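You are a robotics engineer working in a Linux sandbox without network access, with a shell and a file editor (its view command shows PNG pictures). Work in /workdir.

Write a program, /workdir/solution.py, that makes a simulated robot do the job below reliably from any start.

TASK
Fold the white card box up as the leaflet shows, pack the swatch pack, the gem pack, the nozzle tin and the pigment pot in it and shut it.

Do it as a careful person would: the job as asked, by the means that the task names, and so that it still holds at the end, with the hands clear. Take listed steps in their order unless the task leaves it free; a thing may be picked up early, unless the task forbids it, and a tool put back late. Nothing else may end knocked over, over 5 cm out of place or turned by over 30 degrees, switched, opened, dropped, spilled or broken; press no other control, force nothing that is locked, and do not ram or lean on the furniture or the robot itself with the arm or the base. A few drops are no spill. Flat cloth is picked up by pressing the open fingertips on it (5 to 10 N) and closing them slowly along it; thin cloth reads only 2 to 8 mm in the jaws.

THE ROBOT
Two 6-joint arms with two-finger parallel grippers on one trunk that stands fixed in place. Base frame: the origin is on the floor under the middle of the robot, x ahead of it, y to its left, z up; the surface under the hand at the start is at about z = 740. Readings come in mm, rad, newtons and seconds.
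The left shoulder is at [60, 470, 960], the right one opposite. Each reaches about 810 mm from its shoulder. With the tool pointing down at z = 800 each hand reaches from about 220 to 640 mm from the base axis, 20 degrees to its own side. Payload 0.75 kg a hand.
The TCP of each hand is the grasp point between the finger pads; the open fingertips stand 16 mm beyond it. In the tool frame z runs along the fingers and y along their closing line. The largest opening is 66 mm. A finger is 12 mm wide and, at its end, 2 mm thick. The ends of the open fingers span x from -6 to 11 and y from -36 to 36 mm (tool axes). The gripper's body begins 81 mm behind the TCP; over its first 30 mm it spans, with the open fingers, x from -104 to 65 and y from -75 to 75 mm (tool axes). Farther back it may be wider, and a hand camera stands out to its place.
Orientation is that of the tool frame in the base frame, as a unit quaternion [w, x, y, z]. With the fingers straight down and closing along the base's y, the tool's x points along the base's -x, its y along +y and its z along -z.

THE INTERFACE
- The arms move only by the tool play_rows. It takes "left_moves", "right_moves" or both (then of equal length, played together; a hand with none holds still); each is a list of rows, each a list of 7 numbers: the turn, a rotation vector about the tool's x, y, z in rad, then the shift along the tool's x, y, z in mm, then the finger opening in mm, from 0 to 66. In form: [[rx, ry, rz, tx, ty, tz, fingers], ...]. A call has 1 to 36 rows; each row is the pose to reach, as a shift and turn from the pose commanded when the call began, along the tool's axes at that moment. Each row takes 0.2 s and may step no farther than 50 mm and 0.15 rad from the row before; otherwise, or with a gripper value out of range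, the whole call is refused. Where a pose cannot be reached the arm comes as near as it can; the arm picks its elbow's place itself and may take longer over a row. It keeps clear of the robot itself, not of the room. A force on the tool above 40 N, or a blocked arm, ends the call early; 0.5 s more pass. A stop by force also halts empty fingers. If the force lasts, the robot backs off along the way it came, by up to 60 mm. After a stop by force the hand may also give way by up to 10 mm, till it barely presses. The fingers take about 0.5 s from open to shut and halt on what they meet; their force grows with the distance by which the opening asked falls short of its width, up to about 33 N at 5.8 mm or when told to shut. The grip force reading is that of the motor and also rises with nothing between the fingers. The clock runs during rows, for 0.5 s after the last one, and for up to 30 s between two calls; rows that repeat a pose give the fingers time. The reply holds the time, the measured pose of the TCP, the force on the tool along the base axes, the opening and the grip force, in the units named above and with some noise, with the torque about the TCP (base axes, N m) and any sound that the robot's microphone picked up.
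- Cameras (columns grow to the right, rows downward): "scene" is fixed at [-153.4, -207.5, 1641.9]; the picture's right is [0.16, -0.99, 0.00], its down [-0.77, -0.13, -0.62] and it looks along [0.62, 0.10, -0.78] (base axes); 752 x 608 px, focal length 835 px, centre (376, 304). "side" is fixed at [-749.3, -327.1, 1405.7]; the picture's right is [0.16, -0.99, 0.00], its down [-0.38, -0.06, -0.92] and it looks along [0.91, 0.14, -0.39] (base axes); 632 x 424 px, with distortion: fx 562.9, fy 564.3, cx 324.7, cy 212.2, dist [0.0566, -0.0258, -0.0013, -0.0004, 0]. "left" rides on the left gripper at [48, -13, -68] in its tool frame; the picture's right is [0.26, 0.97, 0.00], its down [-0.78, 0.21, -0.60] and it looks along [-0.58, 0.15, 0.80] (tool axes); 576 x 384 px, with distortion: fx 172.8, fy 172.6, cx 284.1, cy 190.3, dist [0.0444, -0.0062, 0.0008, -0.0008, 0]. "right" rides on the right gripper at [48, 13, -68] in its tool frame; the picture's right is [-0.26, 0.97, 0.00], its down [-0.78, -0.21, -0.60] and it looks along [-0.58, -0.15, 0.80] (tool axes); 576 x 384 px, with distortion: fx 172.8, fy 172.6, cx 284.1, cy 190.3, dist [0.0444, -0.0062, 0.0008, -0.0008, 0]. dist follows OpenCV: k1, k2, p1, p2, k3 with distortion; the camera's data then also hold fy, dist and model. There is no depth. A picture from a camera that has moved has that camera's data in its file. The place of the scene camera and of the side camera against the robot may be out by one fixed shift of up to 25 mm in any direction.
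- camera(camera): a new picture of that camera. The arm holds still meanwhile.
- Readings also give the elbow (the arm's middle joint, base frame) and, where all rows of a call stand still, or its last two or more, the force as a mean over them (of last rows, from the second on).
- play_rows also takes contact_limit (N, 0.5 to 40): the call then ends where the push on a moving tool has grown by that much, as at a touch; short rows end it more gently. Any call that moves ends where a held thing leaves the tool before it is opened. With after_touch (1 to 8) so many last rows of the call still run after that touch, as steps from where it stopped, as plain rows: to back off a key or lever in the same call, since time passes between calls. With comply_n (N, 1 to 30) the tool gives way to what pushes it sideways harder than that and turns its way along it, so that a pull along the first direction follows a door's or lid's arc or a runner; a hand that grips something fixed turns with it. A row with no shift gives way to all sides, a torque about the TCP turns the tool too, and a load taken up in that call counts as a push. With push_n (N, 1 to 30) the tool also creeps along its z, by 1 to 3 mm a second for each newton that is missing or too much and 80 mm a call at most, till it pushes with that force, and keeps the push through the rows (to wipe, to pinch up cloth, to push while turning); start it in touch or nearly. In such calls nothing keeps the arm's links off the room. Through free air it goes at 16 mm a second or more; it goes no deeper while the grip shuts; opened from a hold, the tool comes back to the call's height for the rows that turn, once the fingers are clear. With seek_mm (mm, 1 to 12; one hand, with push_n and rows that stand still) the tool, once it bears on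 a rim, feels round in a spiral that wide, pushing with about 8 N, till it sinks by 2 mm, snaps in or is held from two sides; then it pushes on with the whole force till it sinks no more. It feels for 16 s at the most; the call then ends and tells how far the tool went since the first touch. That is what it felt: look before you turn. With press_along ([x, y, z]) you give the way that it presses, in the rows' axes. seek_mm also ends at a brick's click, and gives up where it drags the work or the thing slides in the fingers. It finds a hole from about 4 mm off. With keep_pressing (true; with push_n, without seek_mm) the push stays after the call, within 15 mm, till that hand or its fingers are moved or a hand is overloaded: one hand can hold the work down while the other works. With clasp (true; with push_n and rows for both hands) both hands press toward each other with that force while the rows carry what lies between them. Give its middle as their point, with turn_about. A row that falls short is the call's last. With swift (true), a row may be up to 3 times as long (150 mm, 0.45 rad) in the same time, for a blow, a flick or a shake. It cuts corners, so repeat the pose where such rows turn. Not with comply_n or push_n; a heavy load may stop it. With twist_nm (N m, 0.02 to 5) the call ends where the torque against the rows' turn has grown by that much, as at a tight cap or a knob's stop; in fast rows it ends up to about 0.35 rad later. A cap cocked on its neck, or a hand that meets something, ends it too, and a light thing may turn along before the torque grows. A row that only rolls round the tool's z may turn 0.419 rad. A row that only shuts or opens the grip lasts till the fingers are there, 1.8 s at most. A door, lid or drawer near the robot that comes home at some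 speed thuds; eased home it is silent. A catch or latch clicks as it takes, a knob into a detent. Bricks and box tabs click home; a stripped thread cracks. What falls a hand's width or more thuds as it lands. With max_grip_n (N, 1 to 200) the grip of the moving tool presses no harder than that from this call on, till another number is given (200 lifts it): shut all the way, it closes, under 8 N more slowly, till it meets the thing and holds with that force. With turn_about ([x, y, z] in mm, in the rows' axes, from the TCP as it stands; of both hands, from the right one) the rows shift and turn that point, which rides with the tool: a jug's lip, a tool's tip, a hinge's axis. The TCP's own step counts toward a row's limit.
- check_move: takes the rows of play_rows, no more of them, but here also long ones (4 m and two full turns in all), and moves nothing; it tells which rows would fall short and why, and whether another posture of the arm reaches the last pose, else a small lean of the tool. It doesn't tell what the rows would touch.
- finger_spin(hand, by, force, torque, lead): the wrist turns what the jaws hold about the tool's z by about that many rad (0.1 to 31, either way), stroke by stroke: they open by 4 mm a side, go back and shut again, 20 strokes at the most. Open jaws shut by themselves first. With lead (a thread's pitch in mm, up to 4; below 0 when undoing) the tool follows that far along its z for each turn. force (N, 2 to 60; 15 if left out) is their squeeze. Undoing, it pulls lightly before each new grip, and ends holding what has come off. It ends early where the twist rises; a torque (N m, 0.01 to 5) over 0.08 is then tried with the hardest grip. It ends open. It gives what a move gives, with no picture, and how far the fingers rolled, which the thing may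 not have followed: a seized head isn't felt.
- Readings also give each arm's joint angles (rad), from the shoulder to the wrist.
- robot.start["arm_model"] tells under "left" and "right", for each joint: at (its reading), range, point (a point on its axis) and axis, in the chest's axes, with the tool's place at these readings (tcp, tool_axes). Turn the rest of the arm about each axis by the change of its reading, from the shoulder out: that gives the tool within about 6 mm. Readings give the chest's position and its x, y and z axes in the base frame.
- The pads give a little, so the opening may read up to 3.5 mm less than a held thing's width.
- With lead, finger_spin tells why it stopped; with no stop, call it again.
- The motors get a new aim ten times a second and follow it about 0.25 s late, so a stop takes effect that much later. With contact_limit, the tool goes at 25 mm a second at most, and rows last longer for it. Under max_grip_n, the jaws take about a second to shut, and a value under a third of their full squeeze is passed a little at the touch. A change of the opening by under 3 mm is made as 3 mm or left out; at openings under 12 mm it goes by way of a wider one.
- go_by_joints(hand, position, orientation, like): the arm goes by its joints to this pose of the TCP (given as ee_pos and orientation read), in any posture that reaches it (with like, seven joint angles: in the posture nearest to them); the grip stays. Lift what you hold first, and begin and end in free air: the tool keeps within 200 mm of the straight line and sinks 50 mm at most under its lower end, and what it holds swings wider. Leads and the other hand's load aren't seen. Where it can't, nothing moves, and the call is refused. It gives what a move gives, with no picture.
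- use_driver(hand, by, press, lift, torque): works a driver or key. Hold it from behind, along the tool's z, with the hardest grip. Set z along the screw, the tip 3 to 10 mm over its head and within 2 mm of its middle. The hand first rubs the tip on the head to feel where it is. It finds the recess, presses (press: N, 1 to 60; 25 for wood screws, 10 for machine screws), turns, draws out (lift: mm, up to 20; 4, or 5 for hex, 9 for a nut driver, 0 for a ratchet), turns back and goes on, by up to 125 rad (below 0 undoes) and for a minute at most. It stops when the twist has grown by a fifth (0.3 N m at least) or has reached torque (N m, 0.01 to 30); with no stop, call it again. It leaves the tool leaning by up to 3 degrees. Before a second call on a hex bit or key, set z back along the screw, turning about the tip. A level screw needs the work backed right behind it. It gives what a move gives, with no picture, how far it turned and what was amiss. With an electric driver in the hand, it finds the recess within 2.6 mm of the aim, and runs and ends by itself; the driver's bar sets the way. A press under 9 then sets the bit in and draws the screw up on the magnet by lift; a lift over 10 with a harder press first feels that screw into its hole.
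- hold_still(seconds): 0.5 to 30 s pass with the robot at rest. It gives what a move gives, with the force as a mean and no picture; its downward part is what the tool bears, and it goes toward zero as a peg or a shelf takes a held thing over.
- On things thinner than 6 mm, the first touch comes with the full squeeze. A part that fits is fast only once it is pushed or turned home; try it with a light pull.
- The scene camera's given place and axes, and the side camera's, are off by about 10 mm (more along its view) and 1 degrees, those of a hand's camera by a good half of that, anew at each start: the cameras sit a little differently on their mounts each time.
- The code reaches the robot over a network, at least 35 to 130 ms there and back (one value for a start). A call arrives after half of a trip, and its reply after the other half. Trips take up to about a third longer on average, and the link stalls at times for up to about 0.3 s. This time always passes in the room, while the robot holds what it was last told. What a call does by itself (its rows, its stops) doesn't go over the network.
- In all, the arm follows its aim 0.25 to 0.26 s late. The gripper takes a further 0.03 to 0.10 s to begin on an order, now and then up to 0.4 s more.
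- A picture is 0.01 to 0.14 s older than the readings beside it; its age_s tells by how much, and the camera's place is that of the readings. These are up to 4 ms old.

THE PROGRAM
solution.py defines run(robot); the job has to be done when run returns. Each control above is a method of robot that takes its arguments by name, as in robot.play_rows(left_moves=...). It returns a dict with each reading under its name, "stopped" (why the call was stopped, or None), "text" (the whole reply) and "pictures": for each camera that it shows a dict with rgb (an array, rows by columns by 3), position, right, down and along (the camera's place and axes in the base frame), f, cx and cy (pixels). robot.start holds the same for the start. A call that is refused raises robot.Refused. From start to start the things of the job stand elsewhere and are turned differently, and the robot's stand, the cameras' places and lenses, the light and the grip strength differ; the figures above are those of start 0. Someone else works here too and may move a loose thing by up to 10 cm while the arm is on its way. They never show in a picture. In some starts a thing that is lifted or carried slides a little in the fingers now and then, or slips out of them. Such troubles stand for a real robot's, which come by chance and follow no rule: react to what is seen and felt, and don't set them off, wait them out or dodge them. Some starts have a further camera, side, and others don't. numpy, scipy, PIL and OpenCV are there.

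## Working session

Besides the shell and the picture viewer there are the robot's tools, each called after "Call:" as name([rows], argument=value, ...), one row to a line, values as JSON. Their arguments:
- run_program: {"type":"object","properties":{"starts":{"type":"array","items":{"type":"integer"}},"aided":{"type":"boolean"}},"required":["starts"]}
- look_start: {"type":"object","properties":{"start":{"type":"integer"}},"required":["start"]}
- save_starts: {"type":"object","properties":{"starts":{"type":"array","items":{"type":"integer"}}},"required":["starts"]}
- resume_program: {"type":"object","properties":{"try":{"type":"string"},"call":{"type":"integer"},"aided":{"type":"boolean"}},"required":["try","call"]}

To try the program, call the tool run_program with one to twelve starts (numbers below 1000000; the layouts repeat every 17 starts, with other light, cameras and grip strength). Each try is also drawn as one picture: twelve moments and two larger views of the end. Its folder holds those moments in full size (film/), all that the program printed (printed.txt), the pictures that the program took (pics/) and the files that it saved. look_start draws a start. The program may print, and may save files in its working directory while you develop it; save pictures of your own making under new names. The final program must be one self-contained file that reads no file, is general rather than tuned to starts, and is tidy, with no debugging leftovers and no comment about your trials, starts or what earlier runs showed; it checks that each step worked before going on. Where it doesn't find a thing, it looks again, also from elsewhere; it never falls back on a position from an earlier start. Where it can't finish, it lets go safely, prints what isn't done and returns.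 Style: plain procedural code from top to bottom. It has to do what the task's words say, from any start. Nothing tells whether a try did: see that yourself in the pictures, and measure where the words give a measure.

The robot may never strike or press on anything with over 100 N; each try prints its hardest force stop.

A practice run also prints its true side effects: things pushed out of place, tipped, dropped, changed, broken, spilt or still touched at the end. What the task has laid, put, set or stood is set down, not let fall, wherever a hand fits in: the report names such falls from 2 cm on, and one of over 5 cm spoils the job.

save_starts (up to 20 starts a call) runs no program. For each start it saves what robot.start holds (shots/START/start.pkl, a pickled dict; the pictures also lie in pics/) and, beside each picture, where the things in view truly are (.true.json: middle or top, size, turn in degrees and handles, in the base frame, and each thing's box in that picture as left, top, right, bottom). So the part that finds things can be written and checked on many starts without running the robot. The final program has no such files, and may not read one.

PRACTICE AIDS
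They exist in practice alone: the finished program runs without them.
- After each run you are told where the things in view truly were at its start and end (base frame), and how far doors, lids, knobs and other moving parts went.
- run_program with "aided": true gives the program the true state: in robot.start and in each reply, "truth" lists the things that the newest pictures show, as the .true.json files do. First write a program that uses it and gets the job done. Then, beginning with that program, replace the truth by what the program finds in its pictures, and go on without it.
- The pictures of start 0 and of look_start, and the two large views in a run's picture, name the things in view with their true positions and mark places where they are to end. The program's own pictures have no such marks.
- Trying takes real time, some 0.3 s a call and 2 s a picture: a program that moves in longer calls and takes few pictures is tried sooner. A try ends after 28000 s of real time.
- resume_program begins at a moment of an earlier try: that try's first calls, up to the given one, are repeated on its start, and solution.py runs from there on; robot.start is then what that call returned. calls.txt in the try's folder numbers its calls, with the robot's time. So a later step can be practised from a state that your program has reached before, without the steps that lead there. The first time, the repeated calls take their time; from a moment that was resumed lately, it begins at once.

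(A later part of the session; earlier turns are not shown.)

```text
truly, at the start (base frame, mm): white card box middle [455.0, -114.0, 741.0], turned -157.0 degrees; swatch pack middle [506.0, 229.0, 750.0], turned 52.0 degrees; white card box inside top [455.0, -116.0, 743.0], turned -157.0 degrees; gem pack middle [685.0, 222.0, 750.0], turned 151.0 degrees; nozzle tin middle [270.0, 106.0, 750.0], turned -109.0 degrees; pigment pot middle [320.0, 378.0, 751.0], turned -10.0 degrees; white card box right front ear middle [310.0, -65.0, 741.0], turned to -0.0 degrees (shut 90.0, open 0.0); white card box right side middle [351.0, -159.0, 741.0], turned to -0.0 degrees (shut 90.0, open 0.0); white card box front wall middle [414.0, -19.0, 741.0], turned to -0.0 degrees (shut 90.0, open 0.0); white card box wall top middle [402.0, 8.0, 741.0], turned to -0.0 degrees (shut 90.0, open 0.0); white card box inner wall middle [390.0, 35.0, 741.0], turned to -0.0 degrees (shut 90.0, open 0.0); white card box right back ear middle [391.0, -253.0, 741.0], turned to 0.0 degrees (shut 90.0, open 0.0); white card box back wall middle [495.0, -209.0, 741.0], turned to -0.0 degrees (shut 90.0, open 0.0); white card box left front ear middle [518.0, 25.0, 741.0], turned to -0.0 degrees (shut 90.0, open 0.0); white card box left side middle [558.0, -70.0, 741.0], turned to -0.0 degrees (shut 90.0, open 0.0); white card box right lid wing middle [441.0, -342.0, 741.0], turned to 0.0 degrees (shut 90.0, open 0.0)
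truly, at the end (base frame, mm): white card box middle [404.0, 4.0, 741.0], turned 176.0 degrees; swatch pack middle [370.0, -24.0, 753.0], turned 86.0 degrees; white card box inside top [403.0, 2.0, 743.0], turned 176.0 degrees; gem pack middle [433.0, -34.0, 753.0], turned 86.0 degrees; nozzle tin middle [438.0, 28.0, 753.0], turned 125.0 degrees; white card box wall top middle [409.0, 77.0, 794.0], turned to 93.1 degrees (shut 90.0, open 0.0); white card box right front ear middle [352.0, 81.0, 768.0], turned to 89.6 degrees (shut 90.0, open 0.0); white card box front wall middle [409.0, 80.0, 768.0], turned to 89.5 degrees (shut 90.0, open 0.0); white card box right back ear middle [341.0, -65.0, 768.0], turned to 89.5 degrees (shut 90.0, open 0.0); white card box back wall middle [398.0, -74.0, 768.0], turned to 87.7 degrees (shut 90.0, open 0.0); white card box inner wall middle [409.0, 73.0, 768.0], turned to 86.2 degrees (shut 90.0, open 0.0); white card box lid flap middle [408.0, 69.0, 772.0], turned to 87.1 degrees (shut 90.0, open 0.0)
truly, parts that move: white card box right front ear turns from 90 (shut) to 0 (open) degrees: -0 at the start, -8.6 to 152.6 on the way, 89.6 at the end; white card box right side turns from 90 (shut) to 0 (open) degrees: -0 at the start, -0 to 138.8 on the way, 89.7 at the end; white card box front wall turns from 90 (shut) to 0 (open) degrees: -0 at the start, -0.1 to 94 on the way, 89.5 at the end; white card box wall top turns from 90 (shut) to 0 (open) degrees: -0 at the start, -0 to 94.1 on the way, 93.1 at the end; white card box inner wall turns from 90 (shut) to 0 (open) degrees: -0 at the start, -0 to 122.5 on the way, 86.2 at the end; white card box right back ear turns from 90 (shut) to 0 (open) degrees: 0 at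 the start, -8.5 to 156.1 on the way, 89.5 at the end; white card box back wall turns from 90 (shut) to 0 (open) degrees: -0 at the start, -0.1 to 90.5 on the way, 87.7 at the end; white card box left front ear turns from 90 (shut) to 0 (open) degrees: -0 at the start, -12.1 to 164.3 on the way, 89.6 at the end
The box is folded, packed and shut.

start 195: the program ran to its end; ended at 1561 s after 797 calls; force stops 0; side effects: none; picture: runs/109_start195/film.png
truly, at the start (base frame, mm): white card box middle [451.0, -26.0, 741.0], turned -178.0 degrees; swatch pack middle [340.0, 253.0, 750.0], turned -175.0 degrees; white card box inside top [451.0, -28.0, 743.0], turned -178.0 degrees; gem pack middle [545.0, 210.0, 750.0], turned -103.0 degrees; nozzle tin middle [527.0, 305.0, 750.0], turned 120.0 degrees; pigment pot middle [620.0, 288.0, 751.0], turned -149.0 degrees; white card box right side middle [338.0, -31.0, 741.0], turned to -0.0 degrees (shut 90.0, open 0.0); white card box right back ear middle [343.0, -133.0, 741.0], turned to 0.0 degrees (shut 90.0, open 0.0); white card box right front ear middle [334.0, 72.0, 741.0], turned to -0.0 degrees (shut 90.0, open 0.0); white card box back wall middle [456.0, -129.0, 741.0], turned to -0.0 degrees (shut 90.0, open 0.0); white card box front wall middle [447.0, 77.0, 741.0], turned to -0.0 degrees (shut 90.0, open 0.0); white card box wall top middle [446.0, 107.0, 741.0], turned to -0.0 degrees (shut 90.0, open 0.0); white card box inner wall middle [445.0, 137.0, 741.0], turned to -0.0 degrees (shut 90.0, open 0.0); white card box right lid wing middle [358.0, -234.0, 741.0], turned to 0.0 degrees (shut 90.0, open 0.0); white card box left side middle [564.0, -21.0, 741.0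], turned to -0.0 degrees (shut 90.0, open 0.0); white card box lid middle [460.0, -227.0, 741.0], turned to 0.0 degrees (shut 90.0, open 0.0)
truly, at the end (base frame, mm): white card box middle [414.0, 5.0, 741.0], turned 177.0 degrees; swatch pack middle [380.0, -21.0, 753.0], turned -93.0 degrees; white card box inside top [414.0, 4.0, 743.0], turned 177.0 degrees; gem pack middle [444.0, -29.0, 753.0], turned -93.0 degrees; nozzle tin middle [444.0, 34.0, 753.0], turned 19.0 degrees; pigment pot middle [381.0, 46.0, 754.0], turned 119.0 degrees; white card box wall top middle [417.0, 79.0, 794.0], turned to 93.4 degrees (shut 90.0, open 0.0); white card box right front ear middle [360.0, 81.0, 768.0], turned to 89.6 degrees (shut 90.0, open 0.0); white card box front wall middle [418.0, 82.0, 768.0], turned to 89.5 degrees (shut 90.0, open 0.0); white card box inner wall middle [417.0, 75.0, 768.0], turned to 85.8 degrees (shut 90.0, open 0.0)
truly, parts that move: white card box right side turns from 90 (shut) to 0 (open) degrees: -0 at the start, -0 to 141 on the way, 89.8 at the end; white card box right back ear turns from 90 (shut) to 0 (open) degrees: 0 at the start, -13.2 to 153.5 on the way, 89.5 at the end; white card box right front ear turns from 90 (shut) to 0 (open) degrees: -0 at the start, -13.2 to 155.8 on the way, 89.6 at the end; white card box back wall turns from 90 (shut) to 0 (open) degrees: -0 at the start, -0.3 to 90.5 on the way, 87.6 at the end; white card box front wall turns from 90 (shut) to 0 (open) degrees: -0 at the start, -0.1 to 91.2 on the way, 89.5 at the end; white card box wall top turns from 90 (shut) to 0 (open) degrees: -0 at the start, -0 to 94.7 on the way, 93.4 at the end; white card box inner wall turns from 90 (shut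) to 0 (open) degrees: -0 at the start, -0 to 125.5 on the way, 85.8 at the end; white card box right lid wing turns from 90 (shut) to 0 (open) degrees: 0 at the start, 0 to 161.9 on the way, 92.8 at the end
The box is folded, packed and shut.

start 196: the program ran to its end; ended at 1729 s after 871 calls; force stops 1, the hardest at 41 N; side effects: none; picture: runs/109_start196/film.png
truly, at the start (base frame, mm): white card box middle [320.0, -30.0, 741.0], turned -149.0 degrees; swatch pack middle [471.0, 224.0, 750.0], turned -151.0 degrees; white card box inside top [321.0, -32.0, 743.0], turned -149.0 degrees; gem pack middle [252.0, 303.0, 750.0], turned 40.0 degrees; nozzle tin middle [441.0, 327.0, 750.0], turned 110.0 degrees; pigment pot middle [501.0, 134.0, 751.0], turned -10.0 degrees; white card box back wall middle [374.0, -119.0, 741.0], turned to -0.0 degrees (shut 90.0, open 0.0); white card box left side middle [416.0, 29.0, 741.0], turned to -0.0 degrees (shut 90.0, open 0.0); white card box left back ear middle [470.0, -59.0, 741.0], turned to 0.0 degrees (shut 90.0, open 0.0); white card box front wall middle [266.0, 58.0, 741.0], turned to -0.0 degrees (shut 90.0, open 0.0); white card box right side middle [223.0, -89.0, 741.0], turned to -0.0 degrees (shut 90.0, open 0.0); white card box left front ear middle [363.0, 116.0, 741.0], turned to -0.0 degrees (shut 90.0, open 0.0); white card box wall top middle [250.0, 83.0, 741.0], turned to -0.0 degrees (shut 90.0, open 0.0); white card box right back ear middle [277.0, -177.0, 741.0], turned to 0.0 degrees (shut 90.0, open 0.0); white card box lid middle [425.0, -202.0, 741.0], turned to 0.0 degrees (shut 90.0, open 0.0); white card box inner wall middle [235.0, 108.0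, 741.0], turned to -0.0 degrees (shut 90.0, open 0.0)
truly, at the end (base frame, mm): white card box middle [406.0, 24.0, 741.0], turned -172.0 degrees; swatch pack middle [378.0, -7.0, 753.0], turned -81.0 degrees; white card box inside top [406.0, 22.0, 743.0], turned -172.0 degrees; gem pack middle [442.0, -3.0, 753.0], turned 98.0 degrees; nozzle tin middle [433.0, 59.0, 753.0], turned 151.0 degrees; pigment pot middle [368.0, 56.0, 754.0], turned 167.0 degrees; white card box wall top middle [395.0, 97.0, 794.0], turned to 92.7 degrees (shut 90.0, open 0.0); white card box front wall middle [395.0, 100.0, 768.0], turned to 89.5 degrees (shut 90.0, open 0.0); white card box right front ear middle [339.0, 88.0, 768.0], turned to 89.6 degrees (shut 90.0, open 0.0); white card box inner wall middle [396.0, 93.0, 768.0], turned to 86.5 degrees (shut 90.0, open 0.0); white card box lid flap middle [396.0, 89.0, 770.0], turned to 87.4 degrees (shut 90.0, open 0.0); white card box left front ear middle [452.0, 105.0, 768.0], turned to 89.6 degrees (shut 90.0, open 0.0)
truly, parts that move: white card box back wall turns from 90 (shut) to 0 (open) degrees: -0 at the start, -0.4 to 90.5 on the way, 88.5 at the end; white card box left side turns from 90 (shut) to 0 (open) degrees: -0 at the start, -0 to 137.6 on the way, 89.7 at the end; white card box left back ear turns from 90 (shut) to 0 (open) degrees: 0 at the start, -6.1 to 159.2 on the way, 90.3 at the end; white card box front wall turns from 90 (shut) to 0 (open) degrees: -0 at the start, -0.3 to 96.5 on the way, 89.5 at the end; white card box right side turns from 90 (shut) to 0 (open) degrees: -0 at the start, -0 to 139.3 on the way, 89.6 at the end; white card box left front ear turns from 90 (shut) to 0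 (open) degrees: -0 at the start, -6.1 to 162.8 on the way, 89.6 at the end; white card box wall top turns from 90 (shut) to 0 (open) degrees: -0 at the start, -0 to 94.1 on the way, 92.7 at the end; white card box right back ear turns from 90 (shut) to 0 (open) degrees: 0 at the start, -9.5 to 154.9 on the way, 89.5 at the end
Trying again: the pigment pot is not in the jaws
Trying again: the jaws have lost the edge of the left side
Trying again: the jaws have lost the edge of the left side
Trying again: stopped in row 2 (left hand): the force on the tool passed its limit at 41 N (the readings are from after the stop); the commanded pose is now the measured one
Trying again: the jaws have lost the edge of the left lid wing
The box is folded, packed and shut.
```

```bash
cd /workdir && cmp solution.py old/solution_109.py && echo same && wc -l solution.py && python3 -m py_compile solution.py && ls runs | grep '^109' && ls runs/109_start190 runs/109_start190/film && ls runs/109_start190/pics | tail -30 && grep -nE "open\(|pickle|imwrite|truth|np\.save|np\.load" solution.py
```

```text
same
2102 solution.py
109_start185
109_start186
109_start187
109_start188
109_start189
109_start190
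109_start191
109_start192
109_start193
109_start194
109_start195
109_start196
runs/109_start190:
calls.txt
film
film.png
pics
printed.txt
solution.py

runs/109_start190/film:
00_0s.png
01_74s.png
02_117s.png
03_189s.png
04_277s.png
05_384s.png
06_534s.png
07_737s.png
08_956s.png
09_1178s.png
10_1378s.png
11_1587s.png
723_right.json
723_right.png
726_left.json
726_left.png
735_left.json
735_left.png
747_right.json
747_right.png
750_left.json
750_left.png
761_left.json
761_left.png
772_right.json
772_right.png
775_left.json
775_left.png
784_left.json
784_left.png
796_right.json
796_right.png
799_left.json
799_left.png
839_left.json
839_left.png
841_left.json
841_left.png
851_left.json
851_left.png
853_left.json
853_left.png
```

```bash
cd /workdir && for s in 185 186 187 188 189 190 191 192 193 194 195 196; do echo "== $s"; tail -n 6 runs/109_start$s/printed.txt; done
```

```text
== 185
Trying again: the jaws have lost the edge of the left side
Trying again: the jaws have lost the edge of the left side
Trying again: stopped in row 12 (right hand): the force on the tool passed its limit at 40 N (the readings are from after the stop); the commanded pose is now the measured one
Trying again: stopped in row 8 (left hand): the held thing left the tool; the commanded pose is now the measured one
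The box is folded, packed and shut.
== 186
The box is folded, packed and shut.
== 187
Trying again: stopped in row 9 (left hand): the force on the tool passed its limit at 40 N (the readings are from after the stop); the commanded pose is now the measured one
The box is folded, packed and shut.
== 188
Trying again: the jaws have lost the edge of the right side
The box is folded, packed and shut.
== 189
Trying again: stopped in row 1 (left hand): the force on the tool passed its limit at 40 N (the readings are from after the stop); the commanded pose is now the measured one
Trying again: the jaws have lost the edge of the left lid wing
The box is folded, packed and shut.
== 190
Trying again: the jaws have lost the edge of the left lid wing
The box is folded, packed and shut.
== 191
The box is folded, packed and shut.
== 192
The box is folded, packed and shut.
== 193
Trying again: the jaws have lost the edge of the right lid wing
The box is folded, packed and shut.
== 194
The box is folded, packed and shut.
== 195
The box is folded, packed and shut.
== 196
Trying again: the pigment pot is not in the jaws
Trying again: the jaws have lost the edge of the left side
Trying again: the jaws have lost the edge of the left side
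Trying again: stopped in row 2 (left hand): the force on the tool passed its limit at 41 N (the readings are from after the stop); the commanded pose is now the measured one
Trying again: the jaws have lost the edge of the left lid wing
The box is folded, packed and shut.
```

View /workdir/runs/109_start190/film.png

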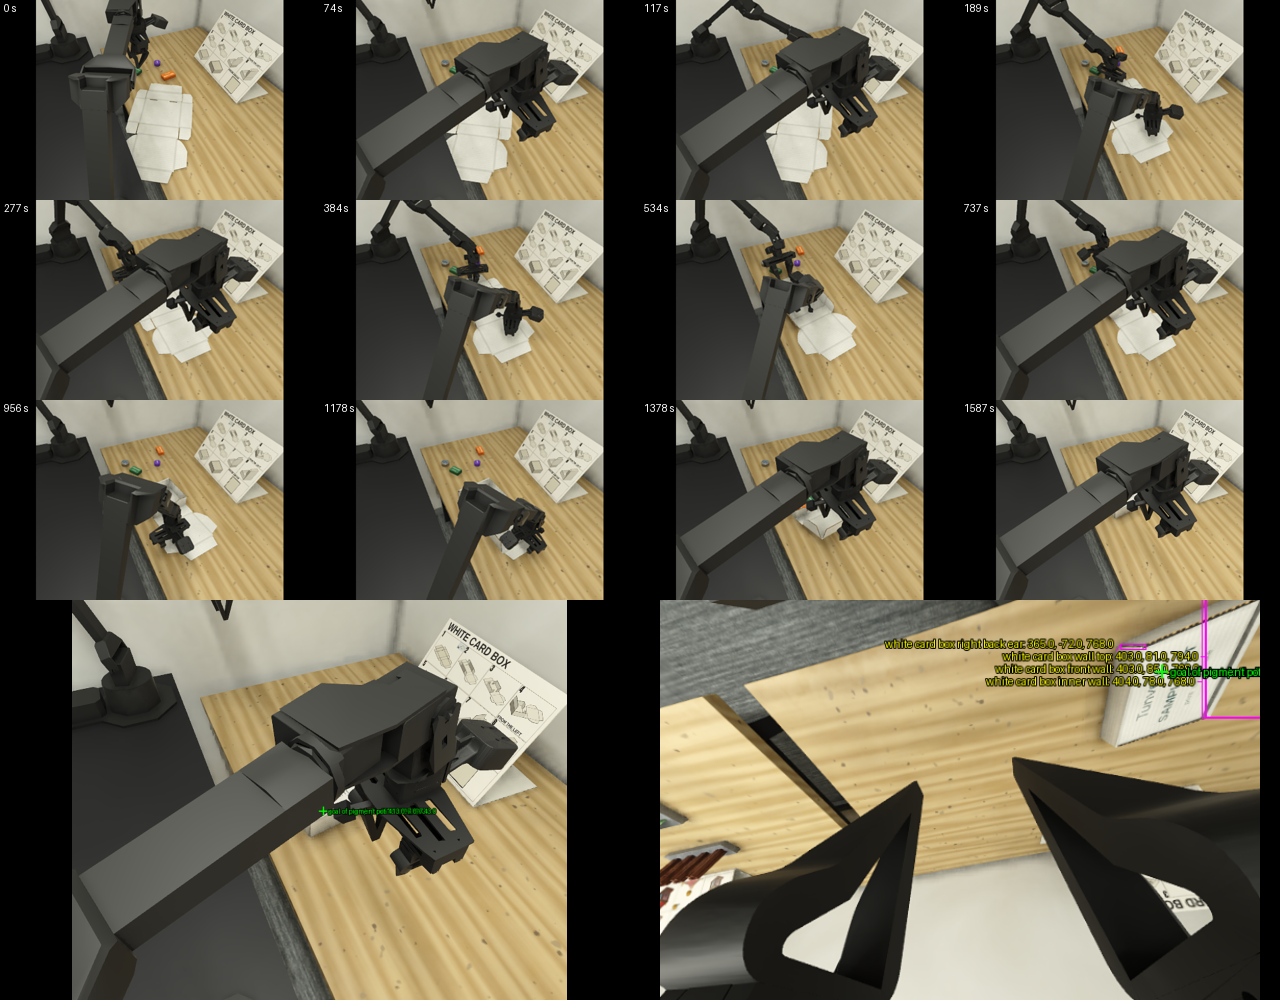

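View /workdir/runs/109_start194/film.png

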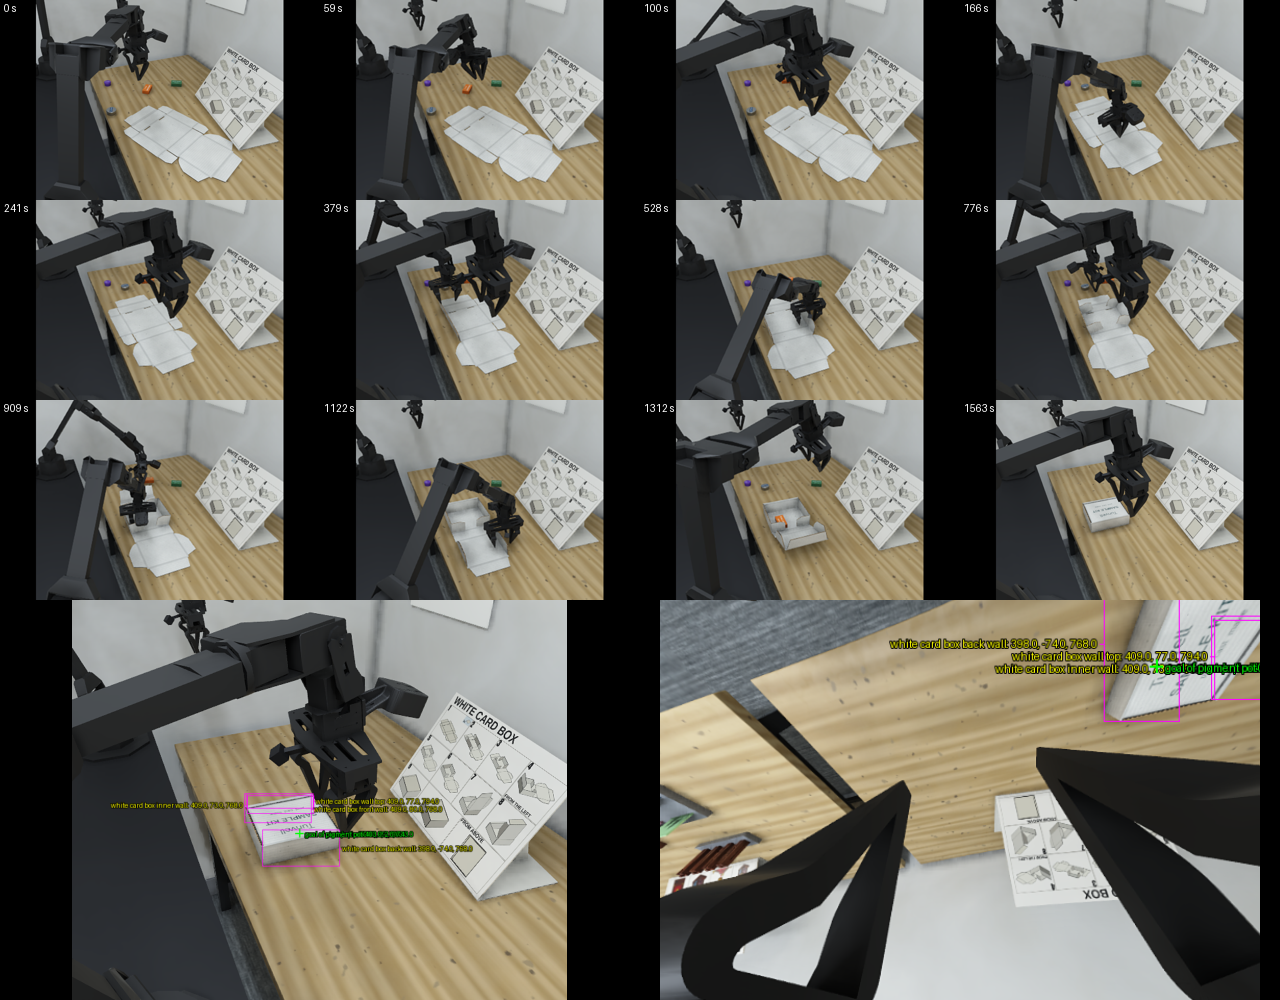

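```bash
cd /workdir && python3 - <<'E'
import glob,os,cv2,numpy as np
for s in (190,194):
    fs=sorted(glob.glob(f'runs/109_start{s}/pics/*.png'),key=lambda f:int(os.path.basename(f).split('_')[0]))[-12:]
    ims=[]
    for f in fs:
        im=cv2.resize(cv2.imread(f),(480,320)); cv2.putText(im,os.path.basename(f),(5,20),0,0.6,(0,0,255),2); ims.append(im)
    cv2.imwrite(f'/tmp/last_{s}.png',np.vstack([np.hstack(ims[i:i+4]) for i in (0,4,8)]))
E
```

```text
(no output)
```

View /tmp/last_190.png

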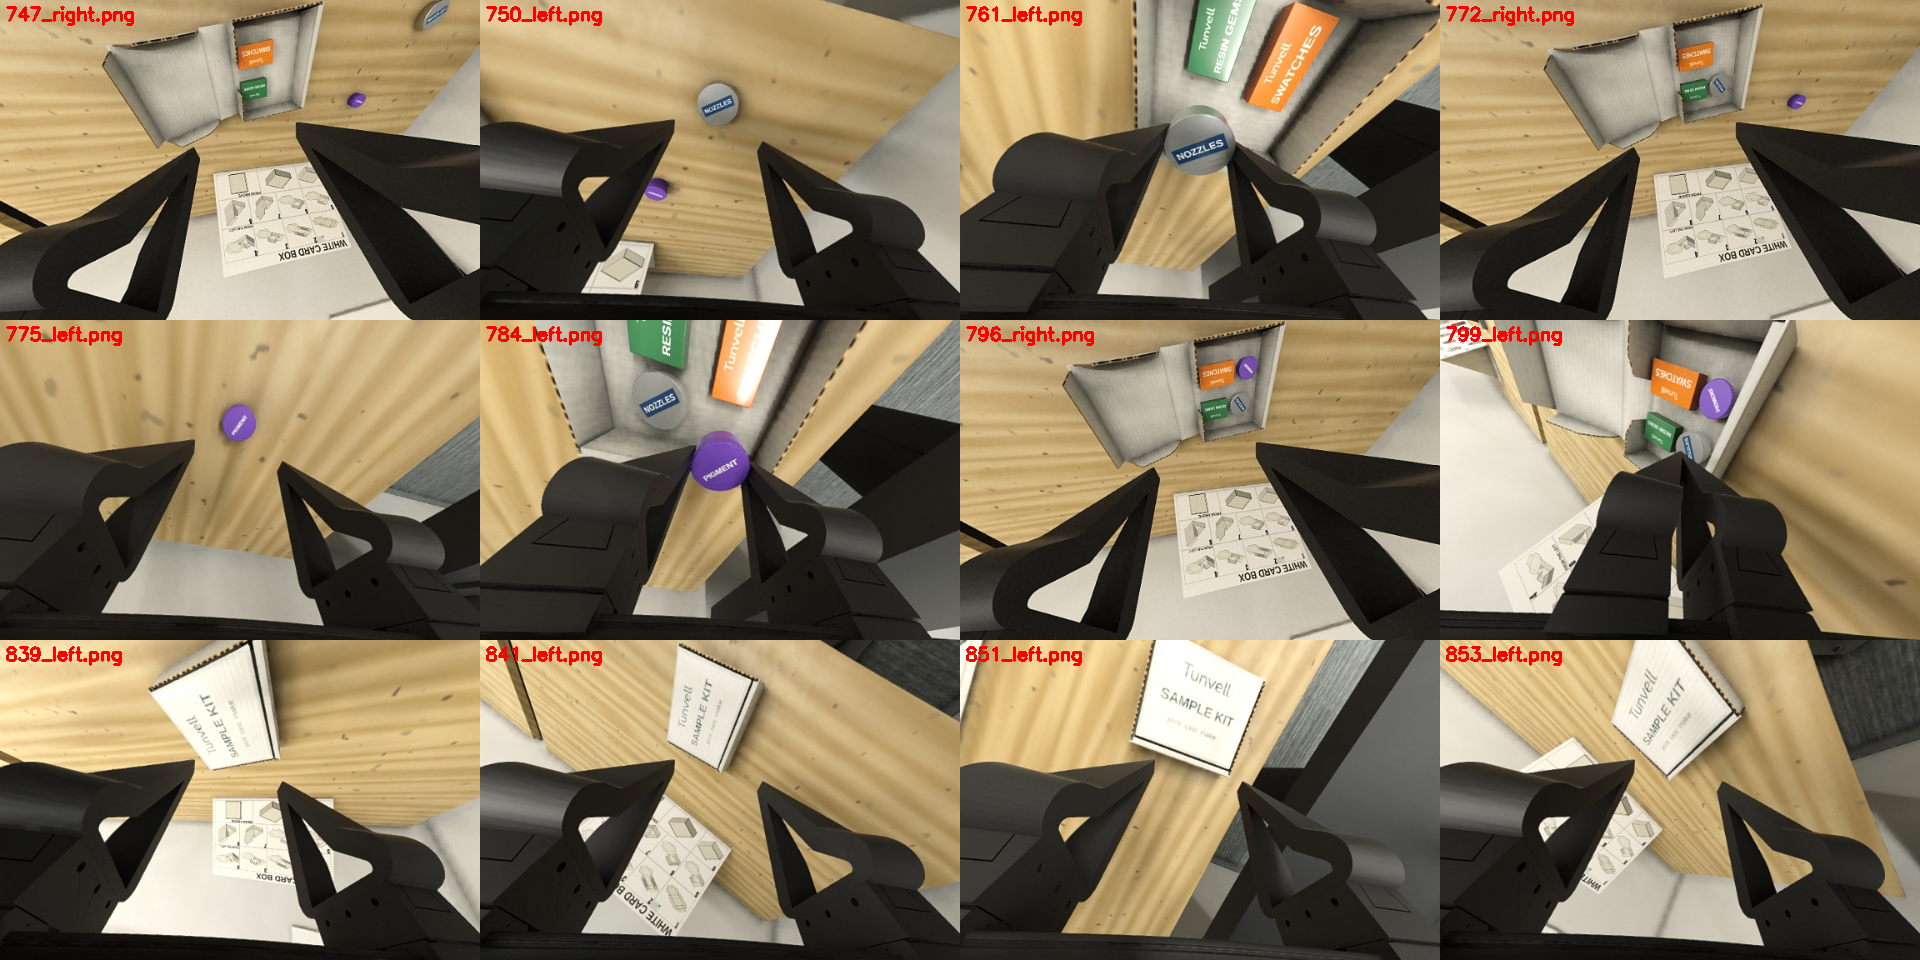

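View /tmp/last_194.png

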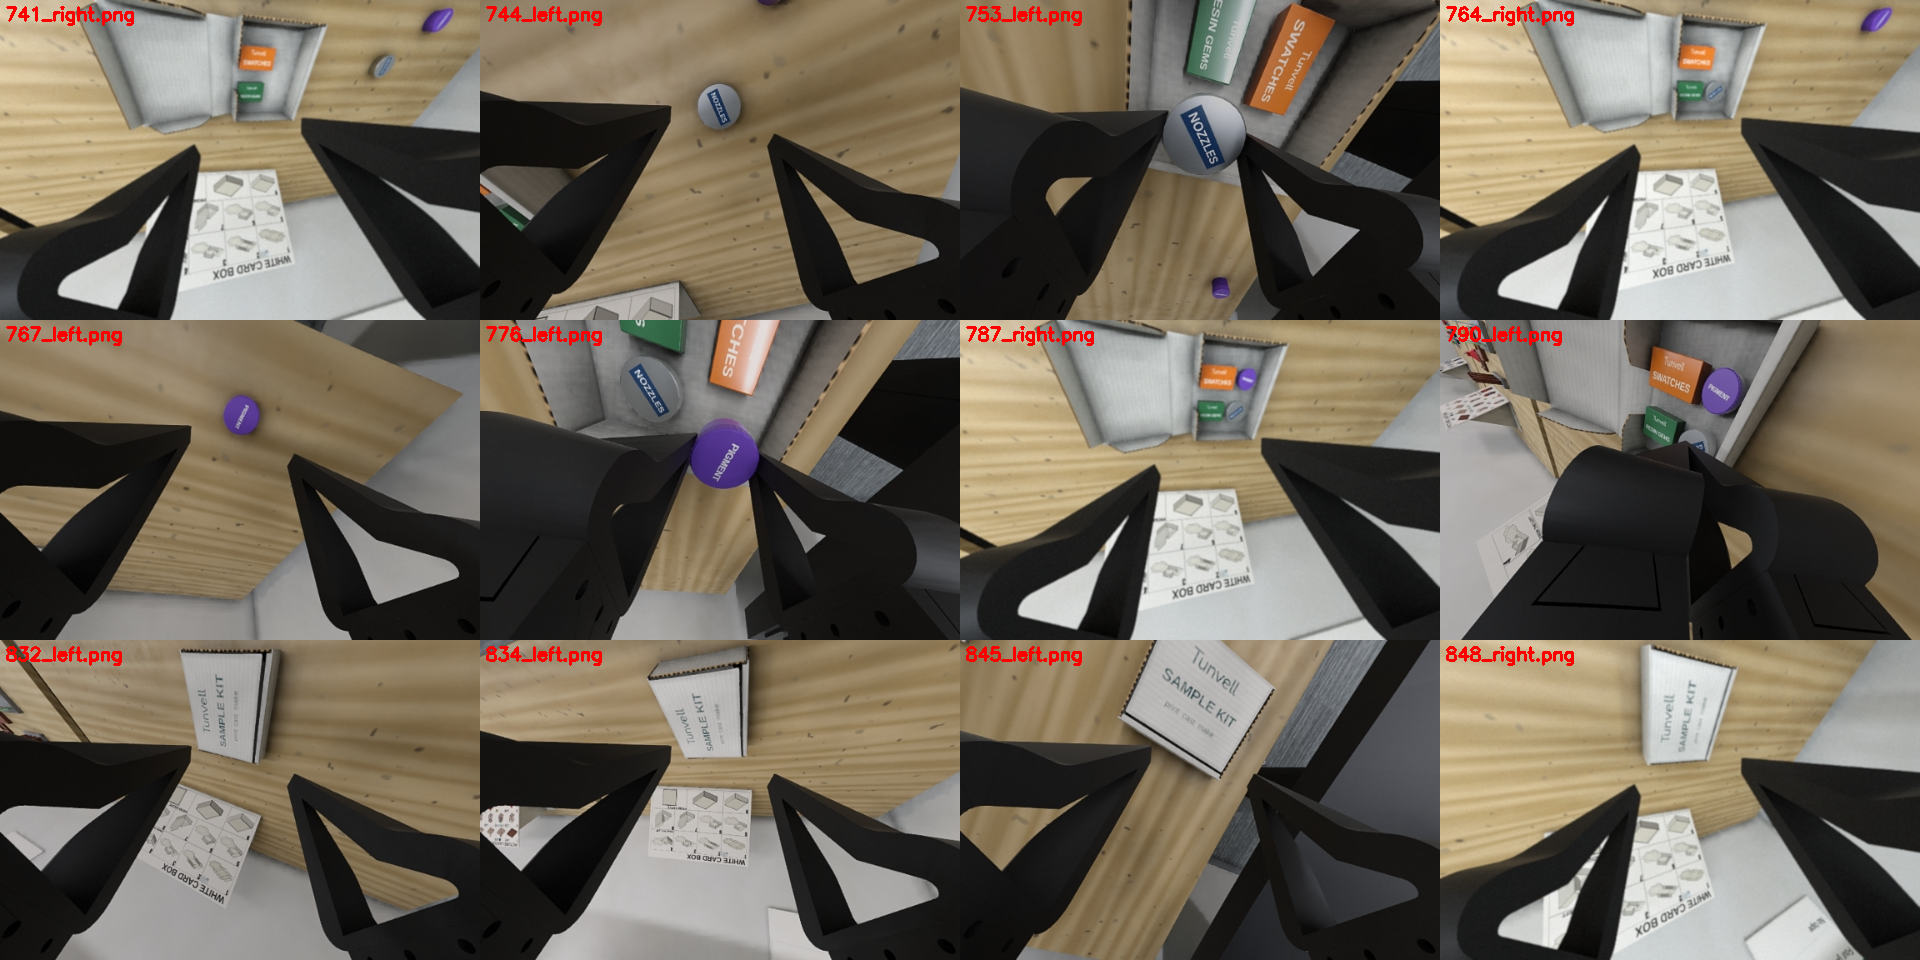

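```bash
cd /workdir && python3 - <<'E'
import glob,os,cv2,numpy as np
ims=[]
for s in range(185,197):
    fs=sorted(glob.glob(f'runs/109_start{s}/pics/*.png'),key=lambda f:int(os.path.basename(f).split('_')[0]))
    n=[int(os.path.basename(f).split('_')[0]) for f in fs]
    # the long gap near the end is the shutting; the last right-hand picture before it shows the contents
    g=max(i for i in range(len(n)-1) if n[i+1]-n[i]>28)
    r=[f for f in fs[:g+1] if f.endswith('right.png')][-1]
    for f in (r,fs[g+2] if g+2<len(fs) else fs[-1]):
        im=cv2.resize(cv2.imread(f)[:230,110:455],(330,220)); cv2.putText(im,f'{s} '+os.path.basename(f),(5,212),0,0.55,(0,0,255),2); ims.append(im)
cv2.imwrite('/tmp/all109.png',np.vstack([np.hstack(ims[i:i+6]) for i in range(0,24,6)]))
E
```

```text
(no output)
```

View /tmp/all109.png

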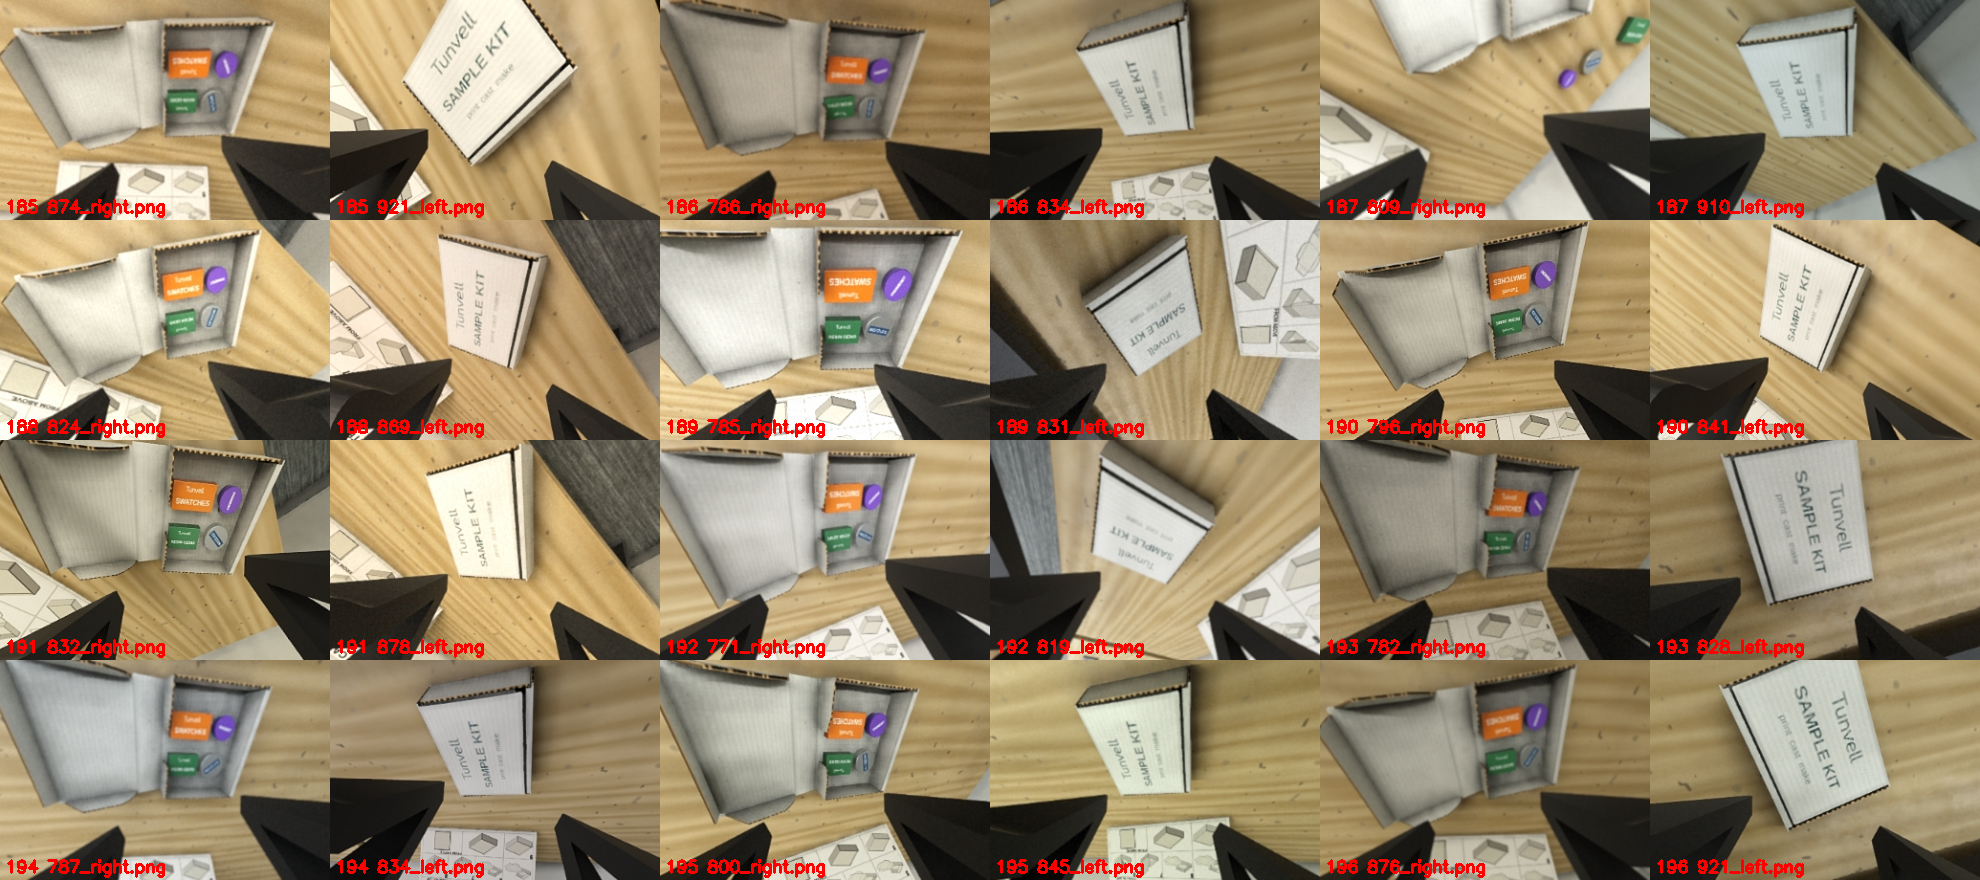

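```bash
cd /workdir && python3 - <<'E'
import glob,os,cv2,numpy as np
fs=sorted(glob.glob('runs/109_start187/pics/*.png'),key=lambda f:int(os.path.basename(f).split('_')[0]))[-12:]
ims=[]
for f in fs:
    im=cv2.resize(cv2.imread(f),(480,320)); cv2.putText(im,os.path.basename(f),(5,20),0,0.6,(0,0,255),2); ims.append(im)
cv2.imwrite('/tmp/last_187.png',np.vstack([np.hstack(ims[i:i+4]) for i in (0,4,8)]))
E
```

```text
(no output)
```

View /tmp/last_187.png

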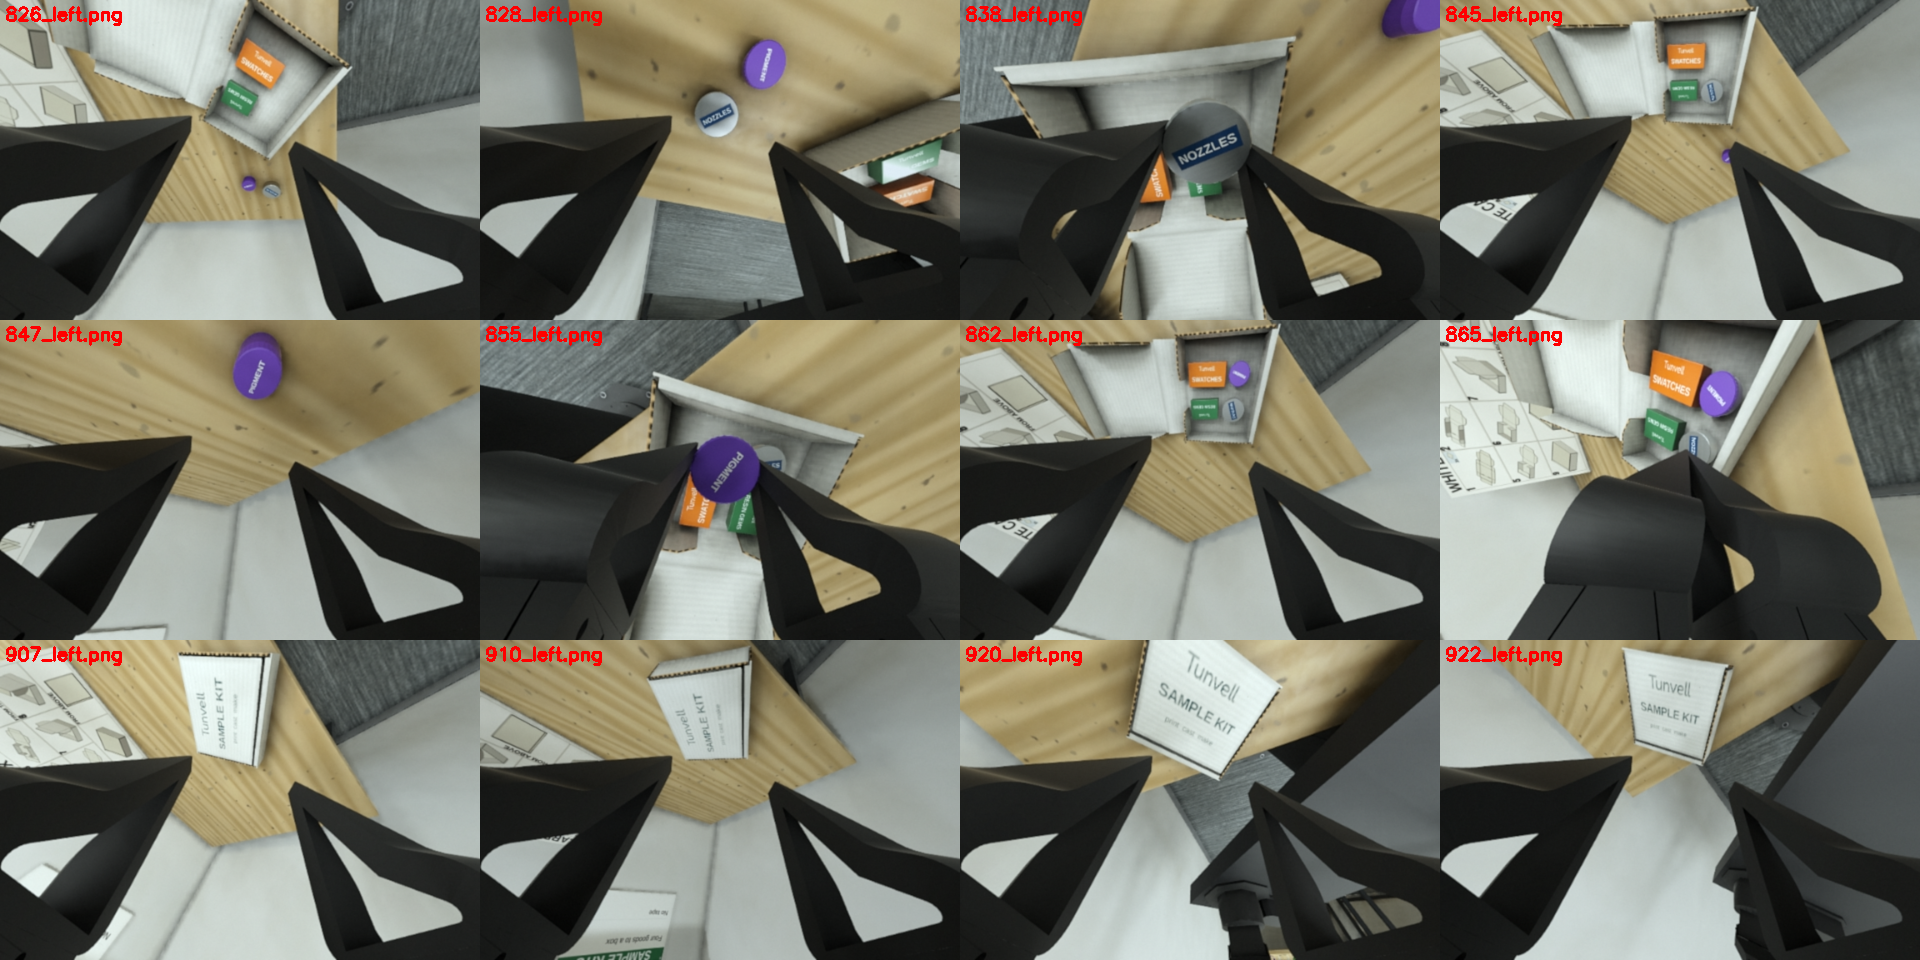

